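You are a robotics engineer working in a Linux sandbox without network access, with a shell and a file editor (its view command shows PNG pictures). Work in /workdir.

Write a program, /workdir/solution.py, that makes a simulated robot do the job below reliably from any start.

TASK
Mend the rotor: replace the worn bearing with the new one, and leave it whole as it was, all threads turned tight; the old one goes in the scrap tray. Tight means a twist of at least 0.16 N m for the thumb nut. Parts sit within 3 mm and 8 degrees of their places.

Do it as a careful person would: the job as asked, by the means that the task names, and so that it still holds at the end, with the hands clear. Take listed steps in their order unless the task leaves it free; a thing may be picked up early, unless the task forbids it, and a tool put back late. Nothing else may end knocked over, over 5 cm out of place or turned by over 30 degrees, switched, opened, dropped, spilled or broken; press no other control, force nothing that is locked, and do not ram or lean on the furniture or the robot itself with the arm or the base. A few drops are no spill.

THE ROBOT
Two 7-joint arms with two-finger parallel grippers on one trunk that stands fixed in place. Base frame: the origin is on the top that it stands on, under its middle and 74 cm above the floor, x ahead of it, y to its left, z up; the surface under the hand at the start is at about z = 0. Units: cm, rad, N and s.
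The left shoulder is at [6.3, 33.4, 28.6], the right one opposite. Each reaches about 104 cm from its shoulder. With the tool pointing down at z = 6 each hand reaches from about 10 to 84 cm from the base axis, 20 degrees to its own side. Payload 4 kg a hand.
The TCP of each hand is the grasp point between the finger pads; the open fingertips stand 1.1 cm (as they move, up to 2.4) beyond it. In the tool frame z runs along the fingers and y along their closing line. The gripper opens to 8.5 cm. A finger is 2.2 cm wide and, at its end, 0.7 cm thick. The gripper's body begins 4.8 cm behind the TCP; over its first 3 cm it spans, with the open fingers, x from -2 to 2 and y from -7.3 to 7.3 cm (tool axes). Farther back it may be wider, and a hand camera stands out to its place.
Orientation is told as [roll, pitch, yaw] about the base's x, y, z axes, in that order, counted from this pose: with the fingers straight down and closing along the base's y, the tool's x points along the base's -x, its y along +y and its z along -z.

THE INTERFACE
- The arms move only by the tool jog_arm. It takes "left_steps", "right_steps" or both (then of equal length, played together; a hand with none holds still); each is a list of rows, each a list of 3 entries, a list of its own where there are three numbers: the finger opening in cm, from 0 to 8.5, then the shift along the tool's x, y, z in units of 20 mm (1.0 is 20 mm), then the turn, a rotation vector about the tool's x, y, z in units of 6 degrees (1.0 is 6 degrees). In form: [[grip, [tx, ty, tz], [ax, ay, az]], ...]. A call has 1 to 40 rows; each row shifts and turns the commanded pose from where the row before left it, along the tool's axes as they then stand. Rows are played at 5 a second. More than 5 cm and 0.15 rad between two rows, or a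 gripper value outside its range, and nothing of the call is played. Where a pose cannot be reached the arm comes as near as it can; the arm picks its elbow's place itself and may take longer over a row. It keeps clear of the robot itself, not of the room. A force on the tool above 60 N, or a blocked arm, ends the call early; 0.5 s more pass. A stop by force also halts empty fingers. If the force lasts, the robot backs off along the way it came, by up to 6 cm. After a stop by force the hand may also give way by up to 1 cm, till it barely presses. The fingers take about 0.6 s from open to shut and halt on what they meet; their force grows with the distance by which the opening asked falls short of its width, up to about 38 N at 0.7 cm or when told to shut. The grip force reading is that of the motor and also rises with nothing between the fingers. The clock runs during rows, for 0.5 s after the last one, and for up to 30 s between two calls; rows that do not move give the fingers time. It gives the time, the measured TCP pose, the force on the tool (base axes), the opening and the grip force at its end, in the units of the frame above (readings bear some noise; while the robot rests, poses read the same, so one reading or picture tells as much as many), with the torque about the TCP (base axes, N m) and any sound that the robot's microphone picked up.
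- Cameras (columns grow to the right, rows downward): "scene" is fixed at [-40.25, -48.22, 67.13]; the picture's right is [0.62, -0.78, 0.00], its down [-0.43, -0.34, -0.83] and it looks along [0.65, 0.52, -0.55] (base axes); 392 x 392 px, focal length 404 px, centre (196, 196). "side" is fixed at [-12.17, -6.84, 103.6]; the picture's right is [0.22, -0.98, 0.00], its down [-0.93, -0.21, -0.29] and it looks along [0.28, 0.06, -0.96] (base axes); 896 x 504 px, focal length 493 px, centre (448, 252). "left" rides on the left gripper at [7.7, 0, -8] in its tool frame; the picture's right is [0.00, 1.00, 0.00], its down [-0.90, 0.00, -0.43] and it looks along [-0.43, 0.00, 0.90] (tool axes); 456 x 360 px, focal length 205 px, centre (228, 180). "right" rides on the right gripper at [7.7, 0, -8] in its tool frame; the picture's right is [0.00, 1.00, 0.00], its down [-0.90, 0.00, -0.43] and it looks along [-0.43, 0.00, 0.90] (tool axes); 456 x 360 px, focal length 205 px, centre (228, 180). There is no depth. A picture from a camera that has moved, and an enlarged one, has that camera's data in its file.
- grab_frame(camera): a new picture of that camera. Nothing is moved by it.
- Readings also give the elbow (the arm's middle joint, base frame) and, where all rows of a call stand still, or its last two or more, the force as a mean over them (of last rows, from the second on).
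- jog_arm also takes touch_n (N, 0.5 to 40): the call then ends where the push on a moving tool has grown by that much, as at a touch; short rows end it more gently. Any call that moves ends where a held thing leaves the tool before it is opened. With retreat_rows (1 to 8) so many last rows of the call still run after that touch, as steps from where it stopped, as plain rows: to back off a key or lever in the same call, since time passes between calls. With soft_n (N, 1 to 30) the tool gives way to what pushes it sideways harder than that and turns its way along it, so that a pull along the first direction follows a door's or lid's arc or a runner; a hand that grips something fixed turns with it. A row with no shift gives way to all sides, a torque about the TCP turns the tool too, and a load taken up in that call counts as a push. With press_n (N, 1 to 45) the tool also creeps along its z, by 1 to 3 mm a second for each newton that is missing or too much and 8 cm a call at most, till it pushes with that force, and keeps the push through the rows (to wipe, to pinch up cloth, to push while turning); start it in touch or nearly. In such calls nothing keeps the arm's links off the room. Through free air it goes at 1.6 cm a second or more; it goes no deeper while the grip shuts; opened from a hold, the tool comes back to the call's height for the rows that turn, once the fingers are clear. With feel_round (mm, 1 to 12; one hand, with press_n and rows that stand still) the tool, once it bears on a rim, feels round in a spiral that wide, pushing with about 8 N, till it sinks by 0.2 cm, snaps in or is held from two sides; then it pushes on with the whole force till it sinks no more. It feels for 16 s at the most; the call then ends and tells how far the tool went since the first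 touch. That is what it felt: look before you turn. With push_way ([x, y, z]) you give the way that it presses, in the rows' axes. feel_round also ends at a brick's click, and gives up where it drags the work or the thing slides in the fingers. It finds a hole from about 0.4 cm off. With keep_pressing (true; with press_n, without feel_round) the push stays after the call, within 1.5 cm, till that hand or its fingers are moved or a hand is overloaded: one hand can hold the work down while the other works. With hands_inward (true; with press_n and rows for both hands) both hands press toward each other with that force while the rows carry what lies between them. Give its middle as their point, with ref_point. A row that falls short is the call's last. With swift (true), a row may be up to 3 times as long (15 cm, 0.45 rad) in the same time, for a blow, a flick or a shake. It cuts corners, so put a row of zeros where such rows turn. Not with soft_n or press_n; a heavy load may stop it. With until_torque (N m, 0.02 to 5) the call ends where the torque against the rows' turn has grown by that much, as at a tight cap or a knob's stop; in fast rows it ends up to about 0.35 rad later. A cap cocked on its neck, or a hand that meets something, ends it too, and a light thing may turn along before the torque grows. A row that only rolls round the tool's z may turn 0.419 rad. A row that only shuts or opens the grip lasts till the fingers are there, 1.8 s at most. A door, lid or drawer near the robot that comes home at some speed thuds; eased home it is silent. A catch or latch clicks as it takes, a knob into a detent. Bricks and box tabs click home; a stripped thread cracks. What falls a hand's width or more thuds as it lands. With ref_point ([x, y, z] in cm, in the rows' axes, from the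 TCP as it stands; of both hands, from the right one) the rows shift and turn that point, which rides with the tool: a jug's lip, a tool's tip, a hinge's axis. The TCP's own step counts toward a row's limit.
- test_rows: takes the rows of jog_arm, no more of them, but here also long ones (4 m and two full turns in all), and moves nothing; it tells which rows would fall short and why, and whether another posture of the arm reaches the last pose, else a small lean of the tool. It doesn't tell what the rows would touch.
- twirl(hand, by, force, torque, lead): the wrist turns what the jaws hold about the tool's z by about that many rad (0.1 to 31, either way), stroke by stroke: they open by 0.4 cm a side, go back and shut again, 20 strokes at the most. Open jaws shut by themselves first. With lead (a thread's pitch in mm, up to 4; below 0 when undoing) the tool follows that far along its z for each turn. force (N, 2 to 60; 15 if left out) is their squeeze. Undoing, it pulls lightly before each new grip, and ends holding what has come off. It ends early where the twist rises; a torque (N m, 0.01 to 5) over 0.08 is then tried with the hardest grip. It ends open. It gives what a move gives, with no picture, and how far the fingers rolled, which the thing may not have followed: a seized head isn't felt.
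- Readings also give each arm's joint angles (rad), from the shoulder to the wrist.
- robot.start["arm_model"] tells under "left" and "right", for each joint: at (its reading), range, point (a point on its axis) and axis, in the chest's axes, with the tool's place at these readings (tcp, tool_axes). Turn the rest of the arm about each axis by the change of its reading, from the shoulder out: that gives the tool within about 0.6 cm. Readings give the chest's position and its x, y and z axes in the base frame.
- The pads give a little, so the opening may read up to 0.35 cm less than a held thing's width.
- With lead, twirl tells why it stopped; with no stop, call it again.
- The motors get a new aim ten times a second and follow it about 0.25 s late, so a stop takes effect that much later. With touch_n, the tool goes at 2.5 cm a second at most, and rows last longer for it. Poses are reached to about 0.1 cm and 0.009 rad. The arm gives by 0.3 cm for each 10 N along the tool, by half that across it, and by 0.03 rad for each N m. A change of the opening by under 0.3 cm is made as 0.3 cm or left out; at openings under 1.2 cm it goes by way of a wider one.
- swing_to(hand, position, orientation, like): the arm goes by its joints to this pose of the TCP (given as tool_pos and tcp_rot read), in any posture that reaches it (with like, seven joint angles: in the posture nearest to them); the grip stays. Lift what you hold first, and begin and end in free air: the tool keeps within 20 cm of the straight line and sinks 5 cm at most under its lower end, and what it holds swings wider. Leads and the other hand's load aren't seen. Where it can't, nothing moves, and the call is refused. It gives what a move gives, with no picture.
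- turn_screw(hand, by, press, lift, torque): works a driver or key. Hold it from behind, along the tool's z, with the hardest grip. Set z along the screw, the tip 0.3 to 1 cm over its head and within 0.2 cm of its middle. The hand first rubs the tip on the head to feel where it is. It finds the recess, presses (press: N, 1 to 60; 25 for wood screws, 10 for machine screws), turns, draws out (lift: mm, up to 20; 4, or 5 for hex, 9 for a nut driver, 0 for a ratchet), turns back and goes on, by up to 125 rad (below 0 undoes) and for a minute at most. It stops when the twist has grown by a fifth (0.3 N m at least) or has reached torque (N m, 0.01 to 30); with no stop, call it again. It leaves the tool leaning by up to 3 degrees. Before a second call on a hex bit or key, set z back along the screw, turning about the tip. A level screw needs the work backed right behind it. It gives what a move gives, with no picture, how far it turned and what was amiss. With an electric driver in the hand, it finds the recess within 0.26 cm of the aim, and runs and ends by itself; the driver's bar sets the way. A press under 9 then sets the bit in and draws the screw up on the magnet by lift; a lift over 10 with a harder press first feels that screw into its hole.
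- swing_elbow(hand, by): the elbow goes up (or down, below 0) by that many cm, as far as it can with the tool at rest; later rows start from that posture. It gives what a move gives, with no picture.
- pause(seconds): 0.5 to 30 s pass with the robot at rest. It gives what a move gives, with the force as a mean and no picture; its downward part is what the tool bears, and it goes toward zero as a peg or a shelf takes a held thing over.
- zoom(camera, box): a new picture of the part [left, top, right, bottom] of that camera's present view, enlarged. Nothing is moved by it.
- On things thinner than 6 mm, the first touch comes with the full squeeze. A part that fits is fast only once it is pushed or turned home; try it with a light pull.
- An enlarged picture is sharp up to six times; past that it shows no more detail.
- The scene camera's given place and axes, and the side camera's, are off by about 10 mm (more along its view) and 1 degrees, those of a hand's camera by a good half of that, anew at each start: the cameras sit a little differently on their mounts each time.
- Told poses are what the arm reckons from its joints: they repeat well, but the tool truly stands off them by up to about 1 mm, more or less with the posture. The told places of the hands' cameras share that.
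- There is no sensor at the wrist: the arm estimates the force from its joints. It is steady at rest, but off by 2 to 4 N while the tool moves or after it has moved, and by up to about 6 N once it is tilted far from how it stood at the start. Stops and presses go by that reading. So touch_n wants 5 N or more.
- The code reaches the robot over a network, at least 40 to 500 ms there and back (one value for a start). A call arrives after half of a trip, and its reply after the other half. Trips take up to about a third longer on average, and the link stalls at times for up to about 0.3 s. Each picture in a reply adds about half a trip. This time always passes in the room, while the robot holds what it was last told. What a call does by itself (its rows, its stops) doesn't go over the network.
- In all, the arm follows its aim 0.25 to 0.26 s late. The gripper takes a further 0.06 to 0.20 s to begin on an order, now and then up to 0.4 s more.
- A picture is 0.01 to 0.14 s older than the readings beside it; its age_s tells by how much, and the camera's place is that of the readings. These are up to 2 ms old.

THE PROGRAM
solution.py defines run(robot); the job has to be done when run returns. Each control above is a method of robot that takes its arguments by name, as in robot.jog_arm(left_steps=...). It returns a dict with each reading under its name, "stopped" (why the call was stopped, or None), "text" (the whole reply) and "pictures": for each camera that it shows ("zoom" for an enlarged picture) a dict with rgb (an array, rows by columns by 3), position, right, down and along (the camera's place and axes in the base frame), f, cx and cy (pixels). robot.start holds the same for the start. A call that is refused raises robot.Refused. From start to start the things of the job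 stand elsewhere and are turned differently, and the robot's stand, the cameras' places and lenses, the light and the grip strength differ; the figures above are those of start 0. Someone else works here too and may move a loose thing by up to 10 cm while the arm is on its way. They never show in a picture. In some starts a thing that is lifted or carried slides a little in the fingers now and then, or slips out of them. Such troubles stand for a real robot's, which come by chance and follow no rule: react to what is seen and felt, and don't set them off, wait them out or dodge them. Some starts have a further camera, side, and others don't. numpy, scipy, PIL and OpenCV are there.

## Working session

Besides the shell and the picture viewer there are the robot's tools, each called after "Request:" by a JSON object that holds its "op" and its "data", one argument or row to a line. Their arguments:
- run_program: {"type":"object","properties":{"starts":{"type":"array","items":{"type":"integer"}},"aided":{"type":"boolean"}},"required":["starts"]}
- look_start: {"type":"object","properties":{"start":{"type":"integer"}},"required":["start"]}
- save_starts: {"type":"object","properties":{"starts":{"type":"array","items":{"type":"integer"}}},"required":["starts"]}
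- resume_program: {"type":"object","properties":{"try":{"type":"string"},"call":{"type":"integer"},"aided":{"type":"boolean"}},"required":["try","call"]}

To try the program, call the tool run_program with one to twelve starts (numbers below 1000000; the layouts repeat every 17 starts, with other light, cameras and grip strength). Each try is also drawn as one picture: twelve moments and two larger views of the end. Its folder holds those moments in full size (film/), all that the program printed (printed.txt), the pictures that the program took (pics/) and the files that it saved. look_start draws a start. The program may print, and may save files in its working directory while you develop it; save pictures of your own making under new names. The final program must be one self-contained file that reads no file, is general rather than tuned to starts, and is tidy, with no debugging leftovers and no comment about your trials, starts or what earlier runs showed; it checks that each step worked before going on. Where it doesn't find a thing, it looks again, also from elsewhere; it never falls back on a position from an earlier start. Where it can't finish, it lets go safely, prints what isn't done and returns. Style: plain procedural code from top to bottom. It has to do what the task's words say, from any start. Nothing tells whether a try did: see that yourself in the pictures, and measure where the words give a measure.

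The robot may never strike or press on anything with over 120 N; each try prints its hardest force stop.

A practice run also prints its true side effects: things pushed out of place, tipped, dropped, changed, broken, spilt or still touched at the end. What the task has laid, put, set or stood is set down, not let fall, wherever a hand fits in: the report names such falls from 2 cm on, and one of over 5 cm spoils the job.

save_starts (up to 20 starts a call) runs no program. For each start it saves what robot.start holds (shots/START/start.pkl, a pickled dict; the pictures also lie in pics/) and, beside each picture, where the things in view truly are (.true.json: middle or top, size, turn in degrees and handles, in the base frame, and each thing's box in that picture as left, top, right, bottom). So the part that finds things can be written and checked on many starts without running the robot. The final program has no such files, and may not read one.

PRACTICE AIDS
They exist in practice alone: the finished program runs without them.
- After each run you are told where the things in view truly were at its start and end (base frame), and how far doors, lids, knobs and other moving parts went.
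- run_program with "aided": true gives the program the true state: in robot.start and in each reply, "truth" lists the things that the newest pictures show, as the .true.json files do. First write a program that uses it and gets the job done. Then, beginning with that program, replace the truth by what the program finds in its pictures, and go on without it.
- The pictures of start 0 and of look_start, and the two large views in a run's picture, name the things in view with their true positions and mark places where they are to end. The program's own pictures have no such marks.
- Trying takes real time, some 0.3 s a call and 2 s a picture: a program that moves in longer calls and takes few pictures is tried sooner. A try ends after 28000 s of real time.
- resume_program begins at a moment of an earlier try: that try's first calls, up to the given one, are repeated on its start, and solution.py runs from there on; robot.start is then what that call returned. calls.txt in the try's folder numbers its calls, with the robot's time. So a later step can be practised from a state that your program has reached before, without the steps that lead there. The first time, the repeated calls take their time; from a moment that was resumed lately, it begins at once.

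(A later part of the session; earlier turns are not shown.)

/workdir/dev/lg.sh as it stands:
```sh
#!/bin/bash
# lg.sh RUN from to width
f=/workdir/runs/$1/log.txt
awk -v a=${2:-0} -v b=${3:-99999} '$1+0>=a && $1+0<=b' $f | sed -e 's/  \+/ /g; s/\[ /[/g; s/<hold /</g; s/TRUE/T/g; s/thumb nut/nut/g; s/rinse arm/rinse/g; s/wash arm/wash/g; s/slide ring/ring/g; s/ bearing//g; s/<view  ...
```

Request:
{"op": "run_program", "data": {
  "starts": [8,10,11,14,15,3,12,13,2,4,16,20],
  "aided": true
}}

```text
start 8: the program ran to its end; ended at 674 s after 476 calls; force stops 0; side effects: none; picture: runs/015_start8/film.png
truly, at the start (base frame, cm): new bearing middle [18.6, -20.7, 0.6], turned -161.0 degrees; wash arm middle [9.8, -5.0, 6.0], turned -90.0 degrees; slide ring middle [9.8, -5.0, 9.7], turned -90.0 degrees; rinse arm middle [9.8, -5.0, 11.3], turned -65.0 degrees; thumb nut middle [9.8, -5.0, 13.1], turned -90.0 degrees; scrap tray top [22.1, 17.8, 0.4], turned -95.0 degrees; leaflet middle [52.1, 6.9, 13.3], turned -91.0 degrees; lid middle [50.3, -55.0, 10.6], turned -84.0 degrees; soda crystals tub middle [50.3, -55.0, 5.4], turned -84.0 degrees; scrap tray middle [22.1, 17.8, 1.3], turned -95.0 degrees
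truly, at the end (base frame, cm): new bearing middle [9.7, -5.0, 4.1], turned 169.0 degrees; wash arm middle [9.8, -5.1, 6.0], turned -90.0 degrees; spacer middle [9.8, -5.0, 8.3], turned -150.0 degrees; slide ring middle [9.9, -5.0, 9.7], turned -90.0 degrees; rinse arm middle [9.8, -5.0, 11.3], turned -65.0 degrees; thumb nut middle [9.8, -5.0, 13.1], turned 41.0 degrees; worn bearing middle [22.4, 18.0, 1.0], turned -45.0 degrees; scrap tray top [22.1, 17.8, 0.4], turned -95.0 degrees; scrap tray middle [22.1, 17.8, 1.3], turned -95.0 degrees
The rotor is mended and the worn bearing lies in the scrap tray.

start 10: the program ran to its end; ended at 659 s after 406 calls; force stops 0; side effects: none; picture: runs/015_start10/film.png
truly, at the start (base frame, cm): new bearing middle [22.9, 1.5, 0.6], turned 103.0 degrees; wash arm middle [9.8, 5.0, 6.0], turned -90.0 degrees; slide ring middle [9.8, 5.0, 9.7], turned -90.0 degrees; rinse arm middle [9.8, 5.0, 11.3], turned -65.0 degrees; thumb nut middle [9.8, 5.0, 13.1], turned -90.0 degrees; worn bearing middle [9.8, 5.0, 4.1], turned -90.0 degrees; scrap tray top [26.1, 31.1, 0.4], turned -128.0 degrees; leaflet middle [49.8, 9.3, 13.3], turned -91.0 degrees; scrap tray middle [26.1, 31.1, 1.3], turned -128.0 degrees
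truly, at the end (base frame, cm): new bearing middle [9.7, 5.0, 4.1], turned -167.0 degrees; wash arm middle [9.8, 5.0, 6.0], turned -90.0 degrees; spacer middle [9.8, 5.0, 8.3], turned -104.0 degrees; slide ring middle [9.7, 5.0, 9.7], turned -60.0 degrees; rinse arm middle [9.9, 5.0, 11.3], turned -65.0 degrees; thumb nut middle [6.1, 15.0, 0.9], turned -164.0 degrees; worn bearing middle [26.2, 31.0, 1.0], turned 180.0 degrees; scrap tray top [26.1, 31.1, 0.4], turned -128.0 degrees; scrap tray middle [26.1, 31.1, 1.3], turned -128.0 degrees
Stopped: the hand can't get at the thumb nut.
Not done: start the thumb nut; tighten the thumb nut; check the rotor.

start 11: the program ran to its end; ended at 647 s after 428 calls; force stops 0; side effects: none; picture: runs/015_start11/film.png
truly, at the start (base frame, cm): new bearing middle [30.7, -11.8, 0.6], turned 0.0 degrees; wash arm middle [9.8, -5.0, 6.0], turned -90.0 degrees; spacer middle [9.8, -5.0, 8.3], turned -90.0 degrees; slide ring middle [9.8, -5.0, 9.7], turned -90.0 degrees; rinse arm middle [9.8, -5.0, 11.3], turned -65.0 degrees; thumb nut middle [9.8, -5.0, 13.1], turned -90.0 degrees; worn bearing middle [9.8, -5.0, 4.1], turned -90.0 degrees; scrap tray top [19.1, 25.0, 0.4], turned -124.0 degrees; leaflet middle [50.5, -9.5, 13.3], turned -95.0 degrees; scrap tray middle [19.1, 25.0, 1.3], turned -124.0 degrees
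truly, at the end (base frame, cm): new bearing middle [9.9, -5.0, 4.1], turned -121.0 degrees; wash arm middle [9.8, -5.0, 6.0], turned -91.0 degrees; spacer middle [9.8, -4.9, 8.3], turned -75.0 degrees; slide ring middle [9.8, -4.9, 9.7], turned -90.0 degrees; rinse arm middle [9.8, -5.0, 11.3], turned -65.0 degrees; thumb nut middle [9.8, -5.0, 13.1], turned -51.0 degrees; worn bearing middle [19.5, 25.4, 1.0], turned -90.0 degrees; scrap tray top [19.1, 25.0, 0.4], turned -124.0 degrees; scrap tray middle [19.1, 25.0, 1.3], turned -124.0 degrees
The rotor is mended and the worn bearing lies in the scrap tray.

start 14: the program ran to its end; ended at 622 s after 444 calls; force stops 0; side effects: none; picture: runs/015_start14/film.png
truly, at the start (base frame, cm): new bearing middle [16.0, -18.8, 0.6], turned 21.0 degrees; wash arm middle [9.8, -5.0, 6.0], turned -90.0 degrees; slide ring middle [9.8, -5.0, 9.7], turned -90.0 degrees; rinse arm middle [9.8, -5.0, 11.3], turned -65.0 degrees; thumb nut middle [9.8, -5.0, 13.1], turned -90.0 degrees; scrap tray top [27.8, 19.6, 0.4], turned -68.0 degrees; leaflet middle [50.6, 3.4, 13.3], turned -89.0 degrees; scrap tray middle [27.8, 19.6, 1.3], turned -68.0 degrees; lid middle [50.3, -55.0, 10.6], turned -84.0 degrees
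truly, at the end (base frame, cm): new bearing middle [9.9, -5.0, 4.1], turned -57.0 degrees; wash arm middle [9.9, -5.0, 6.0], turned -90.0 degrees; spacer middle [9.8, -5.0, 8.3], turned -51.0 degrees; slide ring middle [9.8, -5.0, 9.7], turned -105.0 degrees; rinse arm middle [9.7, -5.0, 11.3], turned -64.0 degrees; thumb nut middle [9.8, -5.0, 13.1], turned -5.0 degrees; worn bearing middle [28.1, 19.8, 1.0], turned -14.0 degrees; scrap tray top [27.8, 19.6, 0.4], turned -68.0 degrees; scrap tray middle [27.8, 19.6, 1.3], turned -68.0 degrees
The rotor is mended and the worn bearing lies in the scrap tray.

start 15: the program ran to its end; ended at 657 s after 458 calls; force stops 0; side effects: none; picture: runs/015_start15/film.png
truly, at the start (base frame, cm): new bearing middle [18.7, -21.1, 0.6], turned -159.0 degrees; wash arm middle [9.8, 5.0, 6.0], turned -90.0 degrees; spacer middle [9.8, 5.0, 8.3], turned -90.0 degrees; slide ring middle [9.8, 5.0, 9.7], turned -90.0 degrees; rinse arm middle [9.8, 5.0, 11.3], turned -65.0 degrees; thumb nut middle [9.8, 5.0, 13.1], turned -90.0 degrees; scrap tray top [21.2, 33.6, 0.4], turned -90.0 degrees; leaflet middle [51.4, 9.2, 13.3], turned -88.0 degrees; scrap tray middle [21.2, 33.6, 1.3], turned -90.0 degrees
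truly, at the end (base frame, cm): new bearing middle [9.9, 5.0, 4.1], turned 111.0 degrees; wash arm middle [9.8, 5.0, 6.0], turned -90.0 degrees; spacer middle [9.8, 5.0, 8.3], turned -90.0 degrees; slide ring middle [9.9, 5.0, 9.7], turned -91.0 degrees; rinse arm middle [9.8, 5.0, 11.3], turned -65.0 degrees; thumb nut middle [9.8, 5.0, 13.1], turned 131.0 degrees; worn bearing middle [21.4, 33.8, 1.0], turned -45.0 degrees; scrap tray top [21.3, 33.6, 0.4], turned -90.0 degrees; scrap tray middle [21.3, 33.6, 1.3], turned -90.0 degrees
The rotor is mended and the worn bearing lies in the scrap tray.

start 3: the program ran to its end; ended at 680 s after 441 calls; force stops 0; side effects: none; picture: runs/015_start3/film.png
truly, at the start (base frame, cm): new bearing middle [33.1, -32.7, 0.6], turned -63.0 degrees; wash arm middle [10.5, -24.9, 6.0], turned -45.0 degrees; spacer middle [10.5, -24.9, 8.3], turned -45.0 degrees; slide ring middle [10.5, -24.9, 9.7], turned -45.0 degrees; rinse arm middle [10.5, -24.9, 11.3], turned -20.0 degrees; thumb nut middle [10.5, -24.9, 13.1], turned -45.0 degrees; worn bearing middle [10.5, -24.9, 4.1], turned -45.0 degrees; scrap tray top [16.9, -10.1, 0.4], turned 177.0 degrees; leaflet middle [43.7, -6.2, 13.3], turned -51.0 degrees; lid middle [74.5, -31.6, 10.6], turned -39.0 degrees
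truly, at the end (base frame, cm): new bearing middle [10.5, -24.8, 4.1], turned -122.0 degrees; wash arm middle [10.5, -24.9, 6.0], turned -45.0 degrees; spacer middle [10.5, -25.0, 8.3], turned -44.0 degrees; slide ring middle [18.4, 15.1, 0.4], turned 120.0 degrees; rinse arm middle [26.5, -28.9, 1.3], turned 91.0 degrees; thumb nut middle [20.3, -21.0, 0.9], turned -58.0 degrees; worn bearing middle [16.9, -10.0, 1.0], turned 18.0 degrees; scrap tray top [16.9, -10.1, 0.4], turned 177.0 degrees; scrap tray middle [16.9, -10.1, 1.3], turned 177.0 degrees; leaflet middle [43.7, -6.2, 13.3], turned -51.0 degrees
Stopped: the hand keeps running into something.
Not done: fit the slide ring; fit the rinse arm; start the thumb nut; tighten the thumb nut; check the rotor.

start 12: the program ran to its end; ended at 948 s after 538 calls; force stops 0; side effects: none; picture: runs/015_start12/film.png
truly, at the start (base frame, cm): new bearing middle [3.5, -8.3, 0.6], turned 48.0 degrees; wash arm middle [3.4, 17.8, 6.0], turned -135.0 degrees; spacer middle [3.4, 17.8, 8.3], turned -135.0 degrees; slide ring middle [3.4, 17.8, 9.7], turned -146.0 degrees; rinse arm middle [3.4, 17.8, 11.3], turned -133.0 degrees; thumb nut middle [3.4, 17.8, 13.1], turned -135.0 degrees; worn bearing middle [3.4, 17.8, 4.1], turned -135.0 degrees; scrap tray top [31.6, 32.6, 0.4], turned -149.0 degrees; leaflet middle [36.5, 1.2, 13.3], turned -147.0 degrees; scrap tray middle [31.6, 32.6, 1.3], turned -149.0 degrees
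truly, at the end (base frame, cm): new bearing middle [3.4, 17.8, 4.1], turned 6.0 degrees; wash arm middle [3.4, 17.8, 6.0], turned -134.0 degrees; spacer middle [3.4, 17.9, 8.3], turned -150.0 degrees; slide ring middle [3.4, 17.8, 9.7], turned -146.0 degrees; rinse arm middle [3.4, 17.8, 11.3], turned -133.0 degrees; thumb nut middle [3.4, 17.8, 13.1], turned -52.0 degrees; worn bearing middle [31.8, 32.5, 1.0], turned -153.0 degrees; scrap tray top [31.6, 32.6, 0.4], turned -149.0 degrees; scrap tray middle [31.6, 32.6, 1.3], turned -149.0 degrees; leaflet middle [36.5, 1.2, 13.3], turned -147.0 degrees
The worn bearing has slipped from the fingers.
The rotor is mended and the worn bearing lies in the scrap tray.

start 13: the program ran to its end; ended at 679 s after 448 calls; force stops 0; side effects: none; picture: runs/015_start13/film.png
truly, at the start (base frame, cm): new bearing middle [22.0, -21.3, 0.6], turned 120.0 degrees; wash arm middle [9.8, 0.0, 6.0], turned -90.0 degrees; spacer middle [9.8, 0.0, 8.3], turned -90.0 degrees; slide ring middle [9.8, 0.0, 9.7], turned -90.0 degrees; rinse arm middle [9.8, 0.0, 11.3], turned -65.0 degrees; thumb nut middle [9.8, 0.0, 13.1], turned -90.0 degrees; scrap tray top [28.7, 26.5, 0.4], turned -66.0 degrees; leaflet middle [50.5, -7.4, 13.3], turned -89.0 degrees; scrap tray middle [28.7, 26.5, 1.3], turned -66.0 degrees
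truly, at the end (base frame, cm): new bearing middle [9.9, -0.1, 4.1], turned 44.0 degrees; wash arm middle [9.9, 0.0, 6.0], turned -90.0 degrees; spacer middle [9.8, -0.1, 8.3], turned -60.0 degrees; slide ring middle [9.9, 0.0, 9.7], turned -90.0 degrees; rinse arm middle [9.8, 0.0, 11.3], turned -64.0 degrees; thumb nut middle [9.8, 0.0, 13.1], turned 9.0 degrees; worn bearing middle [29.0, 26.6, 1.0], turned -46.0 degrees; scrap tray middle [28.7, 26.5, 1.3], turned -66.0 degrees
The rotor is mended and the worn bearing lies in the scrap tray.

start 2: the program ran to its end; ended at 508 s after 371 calls; force stops 0; side effects: none; picture: runs/015_start2/film.png
truly, at the start (base frame, cm): new bearing middle [18.4, 3.4, 0.6], turned -129.0 degrees; wash arm middle [9.8, -5.0, 6.0], turned -90.0 degrees; spacer middle [9.8, -5.0, 8.3], turned -90.0 degrees; slide ring middle [9.8, -5.0, 9.7], turned -90.0 degrees; rinse arm middle [9.8, -5.0, 11.3], turned -65.0 degrees; thumb nut middle [9.8, -5.0, 13.1], turned -90.0 degrees; worn bearing middle [9.8, -5.0, 4.1], turned -90.0 degrees; scrap tray top [18.0, 21.9, 0.4], turned -106.0 degrees; leaflet middle [49.0, 2.1, 13.3], turned -81.0 degrees; scrap tray middle [18.0, 21.9, 1.3], turned -106.0 degrees
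truly, at the end (base frame, cm): new bearing middle [9.9, -5.0, 4.1], turned -89.0 degrees; wash arm middle [9.7, -5.0, 6.0], turned -90.0 degrees; spacer middle [7.6, 8.9, 1.0], turned -89.0 degrees; slide ring middle [29.8, -13.0, 0.4], turned -90.0 degrees; rinse arm middle [23.7, -7.0, 1.3], turned -105.0 degrees; thumb nut middle [21.6, 9.0, 0.9], turned -32.0 degrees; worn bearing middle [18.0, 22.1, 1.0], turned -121.0 degrees; scrap tray top [18.0, 21.9, 0.4], turned -106.0 degrees; scrap tray middle [18.0, 21.9, 1.3], turned -106.0 degrees
Stopped: the hand can't get at the spacer.
Not done: fit the spacer; fit the slide ring; fit the rinse arm; start the thumb nut; tighten the thumb nut; check the rotor.

start 4: the program ran to its end; ended at 733 s after 477 calls; force stops 0; side effects: none; picture: runs/015_start4/film.png
truly, at the start (base frame, cm): new bearing middle [5.0, -15.3, 0.6], turned -54.0 degrees; wash arm middle [9.8, -5.0, 6.0], turned -90.0 degrees; spacer middle [9.8, -5.0, 8.3], turned -90.0 degrees; slide ring middle [9.8, -5.0, 9.7], turned -90.0 degrees; rinse arm middle [9.8, -5.0, 11.3], turned -65.0 degrees; thumb nut middle [9.8, -5.0, 13.1], turned -90.0 degrees; scrap tray top [21.3, 28.0, 0.4], turned -79.0 degrees; leaflet middle [48.3, -3.0, 13.3], turned -90.0 degrees; lid middle [50.3, -55.0, 10.6], turned -84.0 degrees; soda crystals tub middle [50.3, -55.0, 5.4], turned -84.0 degrees; scrap tray middle [21.3, 28.0, 1.3], turned -79.0 degrees
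truly, at the end (base frame, cm): new bearing middle [9.8, -5.1, 4.1], turned -85.0 degrees; wash arm middle [9.8, -5.1, 6.0], turned -91.0 degrees; spacer middle [9.8, -5.1, 8.3], turned 153.0 degrees; slide ring middle [9.8, -5.0, 9.7], turned -135.0 degrees; rinse arm middle [9.8, -5.0, 11.3], turned -64.0 degrees; thumb nut middle [9.8, -5.0, 13.1], turned 39.0 degrees; worn bearing middle [21.5, 27.9, 1.0], turned -45.0 degrees; scrap tray top [21.3, 28.0, 0.4], turned -79.0 degrees; scrap tray middle [21.3, 28.0, 1.3], turned -79.0 degrees; leaflet middle [48.3, -3.0, 13.3], turned -90.0 degrees
The rotor is mended and the worn bearing lies in the scrap tray.

start 16: the program ran to its end; ended at 726 s after 501 calls; force stops 0; side effects: none; picture: runs/015_start16/film.png
truly, at the start (base frame, cm): new bearing middle [14.8, 6.6, 0.6], turned -117.0 degrees; wash arm middle [10.2, -5.0, 6.0], turned 90.0 degrees; slide ring middle [10.2, -5.0, 9.7], turned 90.0 degrees; rinse arm middle [10.2, -5.0, 11.3], turned 115.0 degrees; thumb nut middle [10.2, -5.0, 13.1], turned 90.0 degrees; scrap tray top [3.1, -19.3, 0.4], turned 85.0 degrees
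truly, at the end (base frame, cm): new bearing middle [10.2, -5.1, 4.1], turned -161.0 degrees; wash arm middle [10.2, -5.0, 6.0], turned 90.0 degrees; spacer middle [10.2, -5.1, 8.3], turned 135.0 degrees; slide ring middle [10.2, -5.0, 9.7], turned 15.0 degrees; rinse arm middle [10.2, -5.1, 11.3], turned 113.0 degrees; thumb nut middle [10.2, -5.0, 13.1], turned -156.0 degrees; worn bearing middle [3.2, -19.6, 1.0], turned 105.0 degrees; scrap tray top [3.1, -19.3, 0.4], turned 85.0 degrees; scrap tray middle [3.1, -19.3, 1.3], turned 85.0 degrees; leaflet middle [-18.5, 7.3, 13.3], turned 99.0 degrees
The rotor is mended and the worn bearing lies in the scrap tray.

start 20: the program ran to its end; ended at 565 s after 348 calls; force stops 0; side effects: none; picture: runs/015_start20/film.png
truly, at the start (base frame, cm): new bearing middle [33.1, -32.7, 0.6], turned -63.0 degrees; wash arm middle [10.5, -24.9, 6.0], turned -45.0 degrees; spacer middle [10.5, -24.9, 8.3], turned -45.0 degrees; slide ring middle [10.5, -24.9, 9.7], turned -45.0 degrees; rinse arm middle [10.5, -24.9, 11.3], turned -20.0 degrees; thumb nut middle [10.5, -24.9, 13.1], turned -45.0 degrees; worn bearing middle [10.5, -24.9, 4.1], turned -45.0 degrees; scrap tray top [16.9, -10.1, 0.4], turned 177.0 degrees; leaflet middle [43.7, -6.2, 13.3], turned -51.0 degrees; lid middle [74.5, -31.6, 10.6], turned -39.0 degrees; soda crystals tub middle [74.5, -31.6, 5.4], turned -39.0 degrees
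truly, at the end (base frame, cm): new bearing middle [33.1, -32.7, 0.6], turned -63.0 degrees; wash arm middle [10.5, -24.9, 6.0], turned -45.0 degrees; spacer middle [-13.5, -18.8, 1.0], turned -72.0 degrees; slide ring middle [-13.7, -8.9, 0.4], turned -135.0 degrees; rinse arm middle [26.4, -28.9, 1.3], turned 90.0 degrees; thumb nut middle [20.2, -20.4, 0.9], turned -60.0 degrees; worn bearing middle [10.5, -24.9, 4.1], turned -45.0 degrees; scrap tray top [16.9, -10.1, 0.4], turned 177.0 degrees; scrap tray middle [16.9, -10.1, 1.3], turned 177.0 degrees; leaflet middle [43.7, -6.2, 13.3], turned -51.0 degrees
Stopped: the wash arm is nowhere to be seen.
Not done: take off the wash arm; put the worn bearing in the scrap tray; fit the new bearing; fit the wash arm; fit the spacer; fit the slide ring; fit the rinse arm; start the thumb nut; tighten the thumb nut; check the rotor.
```

```bash
cd /workdir; for s in 10 2; do echo "=== $s"; dev/lg.sh 015_start$s 0 9999 210 | grep -v "^ *[0-9.]* #[0-9]* \(nut\|rinse\|ring\|spacer\|wash\|worn\|new\|scrap tray\) T" | tail -22; dev/lg.sh 015_start$s 0 9999 210 | grep -E "choose_spot|change_hands|hand_cost|choose_strokes"; done
```

```text
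=== 10
 636.1 #391 find_face(rinse, [9.75 5.02 18.75], 1.00) -> [9.74 4.96 18.75] T [9.8, 5.0, 18.0] yaw -65.0
 638.2 #392 centre_over_spindle([115.]) -> True p=[9.75 5.01 17.49] F=[-1.1 0.1 -2.2] M=[0.09 -0.15 0.17] w=3.4 g=39.5 T [9.8, 5.0, 16.0] yaw -65.0
 638.2 #392 slide_on([9.72 4.94 12.1 ], 0.60)
 643.4 #394 lower(12.87) -> 0.02 p=[9.8 5.04 12.89] F=[-0.5 -0.4 -2.6] M=[0.16 -0.12 0.08] w=3.4 g=39.5 T [9.8, 5.0, 11.4] yaw -65.0
 643.4 #394 end slide_on -> True 
 644.9 #395 let_go() Mz=0.08 rinse: T [9.9, 5.0, 11.3] yaw -65.0
 646.5 #396 end mount -> True 
 646.5 #396 carry(nut, start_nut)
 646.5 #396 take(nut)
 646.5 #396 pick(nut)
 646.5 #397 approach(<nut t0 a0 s0>, [-2.28 11.03 1.67], all, [nut]) -> 75.00 q=[1.43 0.3 -0.05 1.89 0.02 0.95 0.52]
 646.5 #397 choose_hold(nut, <place [-2.28 11.03 1.67] 75.3>, [nut]) -> <nut t0 a0 s0> 
 651.4 #400 approach(<nut t0 a0 s0>, [-2.28 11.03 1.67], all, [nut], 3.20) -> 75.00 q=[1.78 0.66 0.04 1.83 -0.04 0.65 -0.41]
 651.4 #401 find_face(nut, [-2.28 11.03 1.7 ], 1.50) T [6.1, 15.0, 0.9] yaw -164.0
 651.4 #401 end pick -> False 
 651.4 #401 locate(nut, [[-2.28 11.03 1.67]], 75.32)
 658.1 #406 find_face(nut, [-2.28 11.03 1.7 ], 13) -> [5.98 14.9 1.7 ] T [6.1, 15.0, 0.9] yaw -164.0
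 658.1 #406 pick(nut)
 658.1 #406 approach(<nut t0 a0 s0>, [5.98 14.9 1.7 ], all, [nut]) q=[1.69 0.33 -0.07 1.69 0.03 1.12 0.06]
 658.1 #406 approach(<nut t-30 a0 s0>, [5.98 14.9 1.7 ], all, [nut]) q=[1.69 0.33 -0.07 1.69 0.03 1.12 0.06]
 658.1 #406 approach(<nut t-40 a0 s0>, [5.98 14.9 1.7 ], all, [nut]) q=[1.69 0.33 -0.07 1.69 0.03 1.12 0.06]
 658.1 #406 END real 1842 cpu 15
 0.0 #0 hand_cost(left) -> 45.40 
 0.0 #0 hand_cost(right) -> 43.10 
 0.0 #0 change_hands(right)
 82.5 #73 choose_strokes() <nut t0 a0 s0> [-25.62 194.38]
 92.8 #77 choose_spot(wash) <place [23.72 12.94 2.6 ] 135.0>
 112.4 #91 choose_spot(rinse) <place [23.72 -11.06 2] 210.0>
 136.4 #108 choose_spot(nut) <place [-2.28 10.94 1.7 ] 0.0>
 162.8 #128 choose_spot(ring) <place [23.72 -5.06 0.8 ] 0.0>
 166.5 #132 choose_spot(spacer) <place [-2.28 16.94 2] 0.0>
=== 2
 487.6 #356 centre_over_spindle([90.]) -> True p=[9.73 -8.84 17.46] F=[-0.2 1. -4.3] M=[-0.21 0.14 0.14] w=3.33 g=35.4 T [9.7, -5.0, 16.0] yaw -90.0
 487.6 #356 slide_on([9.75 -4.95 7.3 ], 0.60)
 494.3 #358 lower(7.48) -> -0.06 p=[9.75 -8.82 7.42] F=[2.3 0.5 -2.4] M=[-0.16 0.43 0.02] w=3.33 g=34.5 T [9.7, -4.9, 6.0] yaw -90.0
 494.3 #358 end slide_on -> True 
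 496.1 #359 let_go() Mz=0.0 wash: T [9.7, -5.0, 6.0] yaw -90.0
 497.8 #360 end mount -> True 
 497.8 #360 carry(spacer, mount)
 497.8 #360 take(spacer)
 497.8 #360 pick(spacer)
 497.8 #361 approach(<spacer t0 a0 s0>, [-2.11 11.12 1.98], all, [spacer]) -> 90.00 q=[0.92 0.02 -0.5 2.25 0.01 0.87 0.15]
 497.8 #361 choose_hold(spacer, <place [-2.11 11.12 1.98] 119.6>, [spacer]) -> <spacer t0 a0 s0> 
 502.4 #364 elbow [9.51, -13.79, 65.9] -> [5.29, -14.7, 66.49] dp [0.02 -0.02 0] dt 1.7 [1.42 0.49 -0.49 1.67 0.26 1.05 -0.42] [1.64 0.45 -0.16 1.66 0.09 1.04 -0.26] []
 503.8 #365 approach(<spacer t0 a0 s0>, [-2.11 11.12 1.98], all, [spacer], 3.20) -> 90.00 q=[1.67 0.66 -0.12 1.82 0.11 0.67 -0.28]
 503.8 #366 find_face(spacer, [-2.11 11.12 2], 1.50) T [5.6, 9.4, 1.0] yaw -90.0
 503.8 #366 end pick -> False 
 503.8 #366 locate(spacer, [[-2.11 11.12 1.98]], 119.61)
 508.2 #371 find_face(spacer, [-2.11 11.12 2], 13) -> [7.43 8.99 2] T [7.6, 8.9, 1.0] yaw -89.0
 508.2 #371 pick(spacer)
 508.2 #371 approach(<spacer t0 a0 s0>, [7.43 8.99 2], all, [spacer]) q=[1.57 0.34 -0.24 1.69 0.09 1.12 0]
 508.2 #371 approach(<spacer t-30 a0 s0>, [7.43 8.99 2], all, [spacer]) q=[1.57 0.34 -0.24 1.69 0.09 1.12 0]
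 508.2 #371 approach(<spacer t-40 a0 s0>, [7.43 8.99 2], all, [spacer]) q=[1.57 0.34 -0.24 1.69 0.09 1.12 0]
 508.2 #371 END real 1533 cpu 13
 0.0 #0 hand_cost(left) -> 41.73 
 0.0 #0 hand_cost(right) -> 40.36 
 0.0 #0 change_hands(right)
 61.4 #71 choose_strokes() <nut t0 a0 s0> [-27.59 192.41]
 67.9 #75 choose_spot(wash) <place [1.75 17.05 2.6 ] 150.0>
 84.0 #89 choose_spot(rinse) <place [23.75 -6.95 2] 255.0>
 86.6 #93 choose_spot(nut) <place [21.75 9.05 1.7 ] 0.0>
 102.5 #107 choose_spot(ring) <place [29.75 -12.95 0.8 ] 0.0>
 121.2 #123 choose_spot(spacer) <place [-2.25 11.05 2] 0.0>
```

```bash
cd /workdir; echo "=== 3"; dev/lg.sh 015_start3 625 9999 230 | head -50; dev/lg.sh 015_start3 0 9999 230 | grep -E "choose_spot|!!|centre_over|feel_table"; echo "=== 20";  dev/lg.sh 015_start20 0 9999 230 | grep -E "choose_spot|!!|centre_over|feel_table|choose_str"; dev/lg.sh 015_start20 0 9999 230 | grep -A40 "carry(wash"
```

```text
=== 3
 628.4 #401 grip(<wash t-15 a3.6 s0>) -> True p=[19.6 6.27 3.01] F=[0.2 -1.2 -2.4] M=[0.19 -0.2 -0.11] w=3.36 g=34.2 T [22.4, 9.2, 1.3] yaw 45.0
 630.5 #402 end pick -> True 
 630.5 #402 mount()
 630.5 #403 approach(<wash t-15 a3.6 s0>, [10.48 -24.92 7.3 ], [-45.], [rotor]) -> -45.00 q=[1.22 0.22 -0.13 2.05 -2.85 -1.03 0.83]
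 630.5 #403 choose_hold(wash, <place [10.48 -24.92 7.3 ] -45.0>, [rotor]) -> <wash t-15 a3.6 s0> 
 637.1 #407 elbow [12.41, 9.71, 63.1] -> [8.69, 10.41, 63.99] dp [-0.07 0. 0.03] dt 1.5 [1.33 0.62 -0.53 1.5 -2.52 -1.02 1.86] [1.48 0.57 -0.28 1.51 -2.7 -0.96 1.99] ['hardest press of base, trunk or arm so far: 65 N']
 637.9 #408 approach(<wash t-15 a3.6 s0>, [10.48 -24.92 7.3 ], [-45.], [rotor], 99) -> -45.00 q=[1.47 0.58 -0.29 1.51 -2.7 -0.96 1.99]
 637.9 #409 find_face(wash, [10.42 -24.93 19.11], 1.00) -> [10.39 -24.96 19.11] T [10.4, -24.9, 17.7] yaw -45.0 tilt 1
 639.4 #410 centre_over_spindle([-45.]) -> True p=[7.75 -22.12 17.64] F=[-0.6 0.6 -4.5] M=[-0.11 -0.06 0.03] w=3.36 g=34.1 T [10.6, -24.9, 15.9] yaw -45.0 tilt 1
 639.4 #410 slide_on([10.48 -24.92 7.3 ], 0.60)
 645.8 #412 lower(7.69) -> 0.09 p=[7.72 -22.12 7.78] F=[-1.2 1.5 -4.3] M=[-0.08 -0.09 -0.04] w=3.36 g=33.6 T [10.5, -24.9, 6.0] yaw -46.0 tilt 1
 645.8 #412 end slide_on -> True 
 647.1 #413 let_go() Mz=-0.1 wash: T [10.5, -24.9, 6.0] yaw -45.0
 648.7 #414 end mount -> True 
 648.7 #414 carry(spacer, mount)
 648.7 #414 take(spacer)
 648.7 #414 pick(spacer)
 648.7 #415 approach(<spacer t-40 a0 s0>, [34.58 -24.95 2.05], all, [spacer]) -> 330.00 q=[1.46 0.57 -0.3 1.51 -2.69 -0.96 1.99]
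 648.7 #415 choose_hold(spacer, <place [34.58 -24.95 2.05] -29.8>, [spacer]) -> <spacer t-40 a0 s0> 
 652.7 #418 approach(<spacer t-40 a0 s0>, [34.58 -24.95 2.05], all, [spacer], 3.20) -> 330.00 q=[1.6 0.87 0.4 1.73 -2.04 -0.24 1.2 ]
 652.7 #419 find_face(spacer, [34.58 -24.95 2], 1.50) -> [34.5 -24.93 2] T [34.5, -24.9, 1.0] yaw 30.0
 657.0 #422 grip(<spacer t-40 a0 s0>) -> True p=[33.74 -24.42 3.05] F=[-0.9 -1.2 -2] M=[0.23 -0.36 -0.08] w=2.68 g=33.5 T [34.5, -24.9, 1.0] yaw 31.0
 658.9 #423 end pick -> True 
 658.9 #423 mount()
 658.9 #424 approach(<spacer t-40 a0 s0>, [10.48 -24.92 9.3 ], all, [rotor]) -> 255.00 q=[1.4 0.61 0.08 1.64 -2.24 -0.58 1.62]
 658.9 #424 choose_hold(spacer, <place [10.48 -24.92 9.3 ] 0.0>, [rotor]) -> <spacer t-40 a0 s0> 
 661.2 #426 REFUSED swing_to it found no way there; nothing moved
 665.4 #428 elbow [3.1, 13.09, 65.5] -> [10.59, 15.5, 66.59] dp [-0.03 -0.03 0.04] dt 2.3 [1.75 0.49 0.6 1.98 -1.48 0.61 1.78] [1.34 0.44 0.04 1.96 -1.27 0.36 1.66] ['hardest press of base, trunk or arm so far: 65 N']
 666.2 #429 approach(<spacer t-40 a0 s0>, [10.48 -24.92 9.3 ], all, [rotor], 99) -> 255.00 q=[1.35 0.44 0.04 1.96 -1.27 0.36 1.66]
 666.2 #430 find_face(spacer, [10.45 -24.94 18.4 ], 1.00) -> [10.45 -24.96 18.4 ] T [10.4, -25.0, 17.5] yaw -44.0
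 667.5 #431 centre_over_spindle(all) -> True p=[10.75 -23.99 17.78] F=[-1.2 0.2 -1.8] M=[-0.12 -0.04 0.16] w=2.68 g=34.2 T [10.5, -24.9, 15.7] yaw -44.0
 667.5 #431 slide_on([10.48 -24.92 9.3 ], 0.60)
 673.1 #433 lower(10.43) -> -0.07 p=[10.74 -24.11 10.36] F=[-0.8 1.1 -1.5] M=[-0.23 0.1 0.05] w=2.68 g=33.6 T [10.5, -25.0, 8.3] yaw -44.0
 673.1 #433 end slide_on -> True 
 674.1 #434 let_go() Mz=0.06 spacer: T [10.5, -25.0, 8.3] yaw -44.0
 675.8 #435 end mount -> True 
 675.8 #435 carry(ring, mount)
 675.8 #435 take(ring)
 675.8 #435 pick(ring)
 675.8 #436 approach(<ring t-40 a0 s0>, [18.42 15.09 0.83], all, [ring]) -> 225.00 q=[1.37 0.44 0.07 1.97 -1.3 0.37 1.69]
 675.8 #436 choose_hold(ring, <place [18.42 15.09 0.83] 59.9>, [ring]) -> <ring t-40 a0 s0> 
 680.0 #439 !! jog_arm ['the left forearm leant on something, up to 26 N', 'stopped in row 6 (left hand): the arm was blocked (forearm on something outside); ']
 680.0 #439 END real 2046 cpu 13
 680.0 #439 nut T [20.3, -21.0, 0.9] yaw -58.0
 680.0 #439 rinse T [26.5, -28.9, 1.3] yaw 91.0
 680.0 #439 ring T [18.4, 15.1, 0.4] yaw 120.0
 680.0 #439 spacer T [10.5, -25.0, 8.3] yaw -44.0
 680.0 #439 wash T [10.5, -24.9, 6.0] yaw -45.0
 680.0 #439 worn T [16.9, -10.0, 1.0] yaw 18.0
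 680.0 #439 new T [10.5, -24.8, 4.1] yaw -122.0
 75.4 #73 choose_spot(wash) <place [4.48 13.08 2.6 ] 150.0>
 85.7 #80 choose_spot(rinse) <place [26.48 -28.92 2] 90.0>
 91.3 #87 feel_table([40.29 -18.75 1.7 ]) -> False 
 93.9 #91 feel_table([38.29 -16.75 1.7 ]) -> False 
 96.0 #95 choose_spot(nut) <place [20.48 -20.92 1.7 ] 0.0>
 105.4 #105 !! jog_arm ['the left forearm leant on something, up to 32 N', 'stopped in row 6 (left hand): the arm was blocked (forearm on something outside); ']
 106.6 #107 !! jog_arm ['the left forearm leant on something, up to 46 N', 'stopped in row 3 (left hand): the arm was blocked (forearm on something outside); ']
 110.2 #109 !! jog_arm ['the left forearm leant on something, up to 10 N']
 125.1 #116 feel_table([24.57 17.36 0.8 ]) -> True 
 132.8 #122 choose_spot(ring) <place [18.48 15.08 0.8 ] 0.0>
 149.2 #135 feel_table([38.18 -23.6 2]) -> True 
 158.2 #141 choose_spot(spacer) <place [34.48 -24.92 2] 0.0>
 465.8 #292 !! jog_arm ['the left upper arm leant on something, up to 85 N', 'stopped in row 6 (left hand): the arm was blocked (upper arm on something outside); ']
 468.4 #294 !! jog_arm ['the left upper arm leant on something, up to 10 N']
 526.1 #334 choose_spot(wash) <place [22.48 9.08 2.6 ] 45.0>
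 599.4 #385 centre_over_spindle(all) -> True p=[10.66 -24.09 17.22] F=[-1.6 0.9 -1.2] M=[-0.1 -0.08 0.15] w=4.08 g=33.4 T [10.4, -24.9, 15.3] yaw -122.0 tilt 1
 639.4 #410 centre_over_spindle([-45.]) -> True p=[7.75 -22.12 17.64] F=[-0.6 0.6 -4.5] M=[-0.11 -0.06 0.03] w=3.36 g=34.1 T [10.6, -24.9, 15.9] yaw -45.0 tilt 1
 667.5 #431 centre_over_spindle(all) -> True p=[10.75 -23.99 17.78] F=[-1.2 0.2 -1.8] M=[-0.12 -0.04 0.16] w=2.68 g=34.2 T [10.5, -24.9, 15.7] yaw -44.0
 680.0 #439 !! jog_arm ['the left forearm leant on something, up to 26 N', 'stopped in row 6 (left hand): the arm was blocked (forearm on something outside); ']
=== 20
 72.8 #70 choose_strokes() <nut t-40 a0 s0> [-175.69 -55.69]
 83.7 #75 choose_spot(wash) <place [4.36 13.08 2.6 ] 150.0>
 94.9 #82 choose_spot(rinse) <place [26.36 -28.92 2] 90.0>
 101.2 #89 feel_table([40.17 -18.75 1.7 ]) -> False 
 104.2 #93 feel_table([38.17 -16.75 1.7 ]) -> False 
 108.0 #97 choose_spot(nut) <place [20.36 -20.92 1.7 ] 0.0>
 127.6 #112 feel_table([-18.01 -10.18 0.8 ]) -> True 
 132.8 #117 choose_spot(ring) <place [-13.64 -8.92 0.8 ] 0.0>
 150.3 #130 feel_table([-16.31 -22.44 2]) -> True 
 154.6 #134 choose_spot(spacer) <place [-13.64 -18.92 2] 0.0>
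 538.1 #324 !! jog_arm ['left hand out of reach, approached as far as the arm can: row 2 (row 2: the arm would meet the other arm; short by 4.3 cm and 0.0 rad)']
 548.8 #334 !! jog_arm ['left hand out of reach, approached as far as the arm can: row 4 (row 4: the arm would meet the other arm; short by 0.6 cm and 0.0 rad)']
 556.5 #338 !! jog_arm ['left hand out of reach, approached as far as the arm can: row 3 (row 3: the arm would meet the other arm; short by 1.0 cm and 0.0 rad)']
 557.5 #339 !! jog_arm ['left hand out of reach, approached as far as the arm can: row 1 (row 1: the arm would meet the other arm; short by 1.5 cm and 0.0 rad)']
 559.2 #342 !! jog_arm ['left hand out of reach, approached as far as the arm can: row 1 (row 1: the arm would meet the other arm; short by 1.5 cm and 0.0 rad)']
 560.2 #343 !! jog_arm ['left hand out of reach, approached as far as the arm can: row 1 (row 1: the arm would meet the other arm; short by 1.5 cm and 0.0 rad)']
 561.2 #344 !! jog_arm ['left hand out of reach, approached as far as the arm can: row 1 (row 1: the arm would meet the other arm; short by 1.5 cm and 0.0 rad)']
 562.2 #345 !! jog_arm ['left hand out of reach, approached as far as the arm can: row 1 (row 1: the arm would meet the other arm; short by 1.5 cm and 0.0 rad)']
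 563.1 #346 !! jog_arm ['left hand out of reach, approached as far as the arm can: row 1 (row 1: the arm would meet the other arm; short by 1.5 cm and 0.0 rad)']
 564.1 #347 !! jog_arm ['left hand out of reach, approached as far as the arm can: row 1 (row 1: the arm would meet the other arm; short by 1.5 cm and 0.0 rad)']
 565.0 #348 !! jog_arm ['left hand out of reach, approached as far as the arm can: row 1 (row 1: the arm would meet the other arm; short by 1.5 cm and 0.0 rad)']
 528.9 #318 carry(wash, lay_aside)
 528.9 #318 take(wash)
 528.9 #318 pick(wash)
 528.9 #319 approach(<wash t-15 a3.6 s0>, [10.36 -24.92 7.3 ], [-45.5], [rotor]) -> -45.50 q=[1.41 0.51 -0.28 1.88 -0.92 0.55 1.74]
 528.9 #319 choose_hold(wash, <place [10.36 -24.92 7.3 ] -45.5>, [rotor]) -> <wash t-15 a3.6 s0> 
 537.0 #323 elbow [-6.2, 11.1, 62.41] -> [1.21, 11.2, 64.29] dp [-0.03 0.02 0.03] dt 2.2 [2.11 0.63 0.75 1.55 -0.31 0.92 -0.55] [1.81 0.56 0.26 1.52 0.07 0.9 -0.85] []
 538.1 #324 !! jog_arm ['left hand out of reach, approached as far as the arm can: row 2 (row 2: the arm would meet the other arm; short by 4.3 cm and 0.0 rad)']
 538.1 #324 approach(<wash t-15 a3.6 s0>, [10.36 -24.92 7.3 ], [-45.5], [rotor], 3.20) q=[1.81 0.61 0.25 1.58 0.07 0.79 -0.86]
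 538.1 #324 end pick -> False 
 538.1 #324 pick(wash)
 539.3 #326 approach(<wash t-15 a3.6 s0>, [10.36 -24.92 7.3 ], [-45.5], [rotor]) -> -45.50 q=[1.81 0.55 0.25 1.53 0.07 0.9 -0.85]
 539.3 #326 choose_hold(wash, <place [10.36 -24.92 7.3 ] -45.5>, [rotor]) -> <wash t-15 a3.6 s0> 
 542.7 #329 approach(<wash t-15 a3.6 s0>, [10.36 -24.92 7.3 ], [-45.5], [rotor], 3.20) -> -45.50 q=[1.79 0.67 0.23 1.64 0.08 0.66 -0.89]
 542.7 #330 arm_yaw([<view left>], wash, [10.36 -24.92 7.3 ], -45.50, 12) -> -45.00 T [10.5, -24.9, 6.0] yaw -45.0
 547.2 #333 grip(<wash t-15 a3.6 s0>) -> True p=[7.5 -22.13 7.58] F=[1.7 -1.1 0.6] M=[0.08 0.39 0.21] w=3.36 g=38.6 T [10.5, -24.9, 6.0] yaw -45.0
 548.8 #334 !! jog_arm ['left hand out of reach, approached as far as the arm can: row 4 (row 4: the arm would meet the other arm; short by 0.6 cm and 0.0 rad)']
 553.8 #336 lower(7.69) -> -0.06 p=[7.58 -22.12 7.63] F=[0.1 0.1 -1.8] M=[0.01 0.14 0.27] w=3.36 g=39.2 T [10.5, -24.9, 6.0] yaw -45.0
 555.1 #337 let_go() Mz=0.31 spacer: T [-13.5, -18.8, 1.0] yaw -72.0
 555.1 #337 end pick -> False 
 555.1 #337 locate(wash, [[10.36 -24.92 7.3 ]], -45.50)
 556.5 #338 !! jog_arm ['left hand out of reach, approached as far as the arm can: row 3 (row 3: the arm would meet the other arm; short by 1.0 cm and 0.0 rad)']
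 557.5 #339 !! jog_arm ['left hand out of reach, approached as far as the arm can: row 1 (row 1: the arm would meet the other arm; short by 1.5 cm and 0.0 rad)']
 559.2 #342 !! jog_arm ['left hand out of reach, approached as far as the arm can: row 1 (row 1: the arm would meet the other arm; short by 1.5 cm and 0.0 rad)']
 560.2 #343 !! jog_arm ['left hand out of reach, approached as far as the arm can: row 1 (row 1: the arm would meet the other arm; short by 1.5 cm and 0.0 rad)']
 561.2 #344 !! jog_arm ['left hand out of reach, approached as far as the arm can: row 1 (row 1: the arm would meet the other arm; short by 1.5 cm and 0.0 rad)']
 562.2 #345 !! jog_arm ['left hand out of reach, approached as far as the arm can: row 1 (row 1: the arm would meet the other arm; short by 1.5 cm and 0.0 rad)']
 563.1 #346 !! jog_arm ['left hand out of reach, approached as far as the arm can: row 1 (row 1: the arm would meet the other arm; short by 1.5 cm and 0.0 rad)']
 564.1 #347 !! jog_arm ['left hand out of reach, approached as far as the arm can: row 1 (row 1: the arm would meet the other arm; short by 1.5 cm and 0.0 rad)']
 565.0 #348 !! jog_arm ['left hand out of reach, approached as far as the arm can: row 1 (row 1: the arm would meet the other arm; short by 1.5 cm and 0.0 rad)']
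 565.0 #348 END real 1646 cpu 11
 565.0 #348 nut T [20.2, -20.4, 0.9] yaw -60.0
 565.0 #348 rinse T [26.4, -28.9, 1.3] yaw 90.0
 565.0 #348 ring T [-13.7, -8.9, 0.4] yaw -135.0
 565.0 #348 spacer T [-13.5, -18.8, 1.0] yaw -72.0
 565.0 #348 wash T [10.5, -24.9, 6.0] yaw -45.0
 565.0 #348 worn T [10.5, -24.9, 4.1] yaw -45.0
 565.0 #348 new T [33.1, -32.7, 0.6] yaw -63.0
 565.0 #348 scrap tray T [16.9, -10.1, 1.3] yaw 177.0
```

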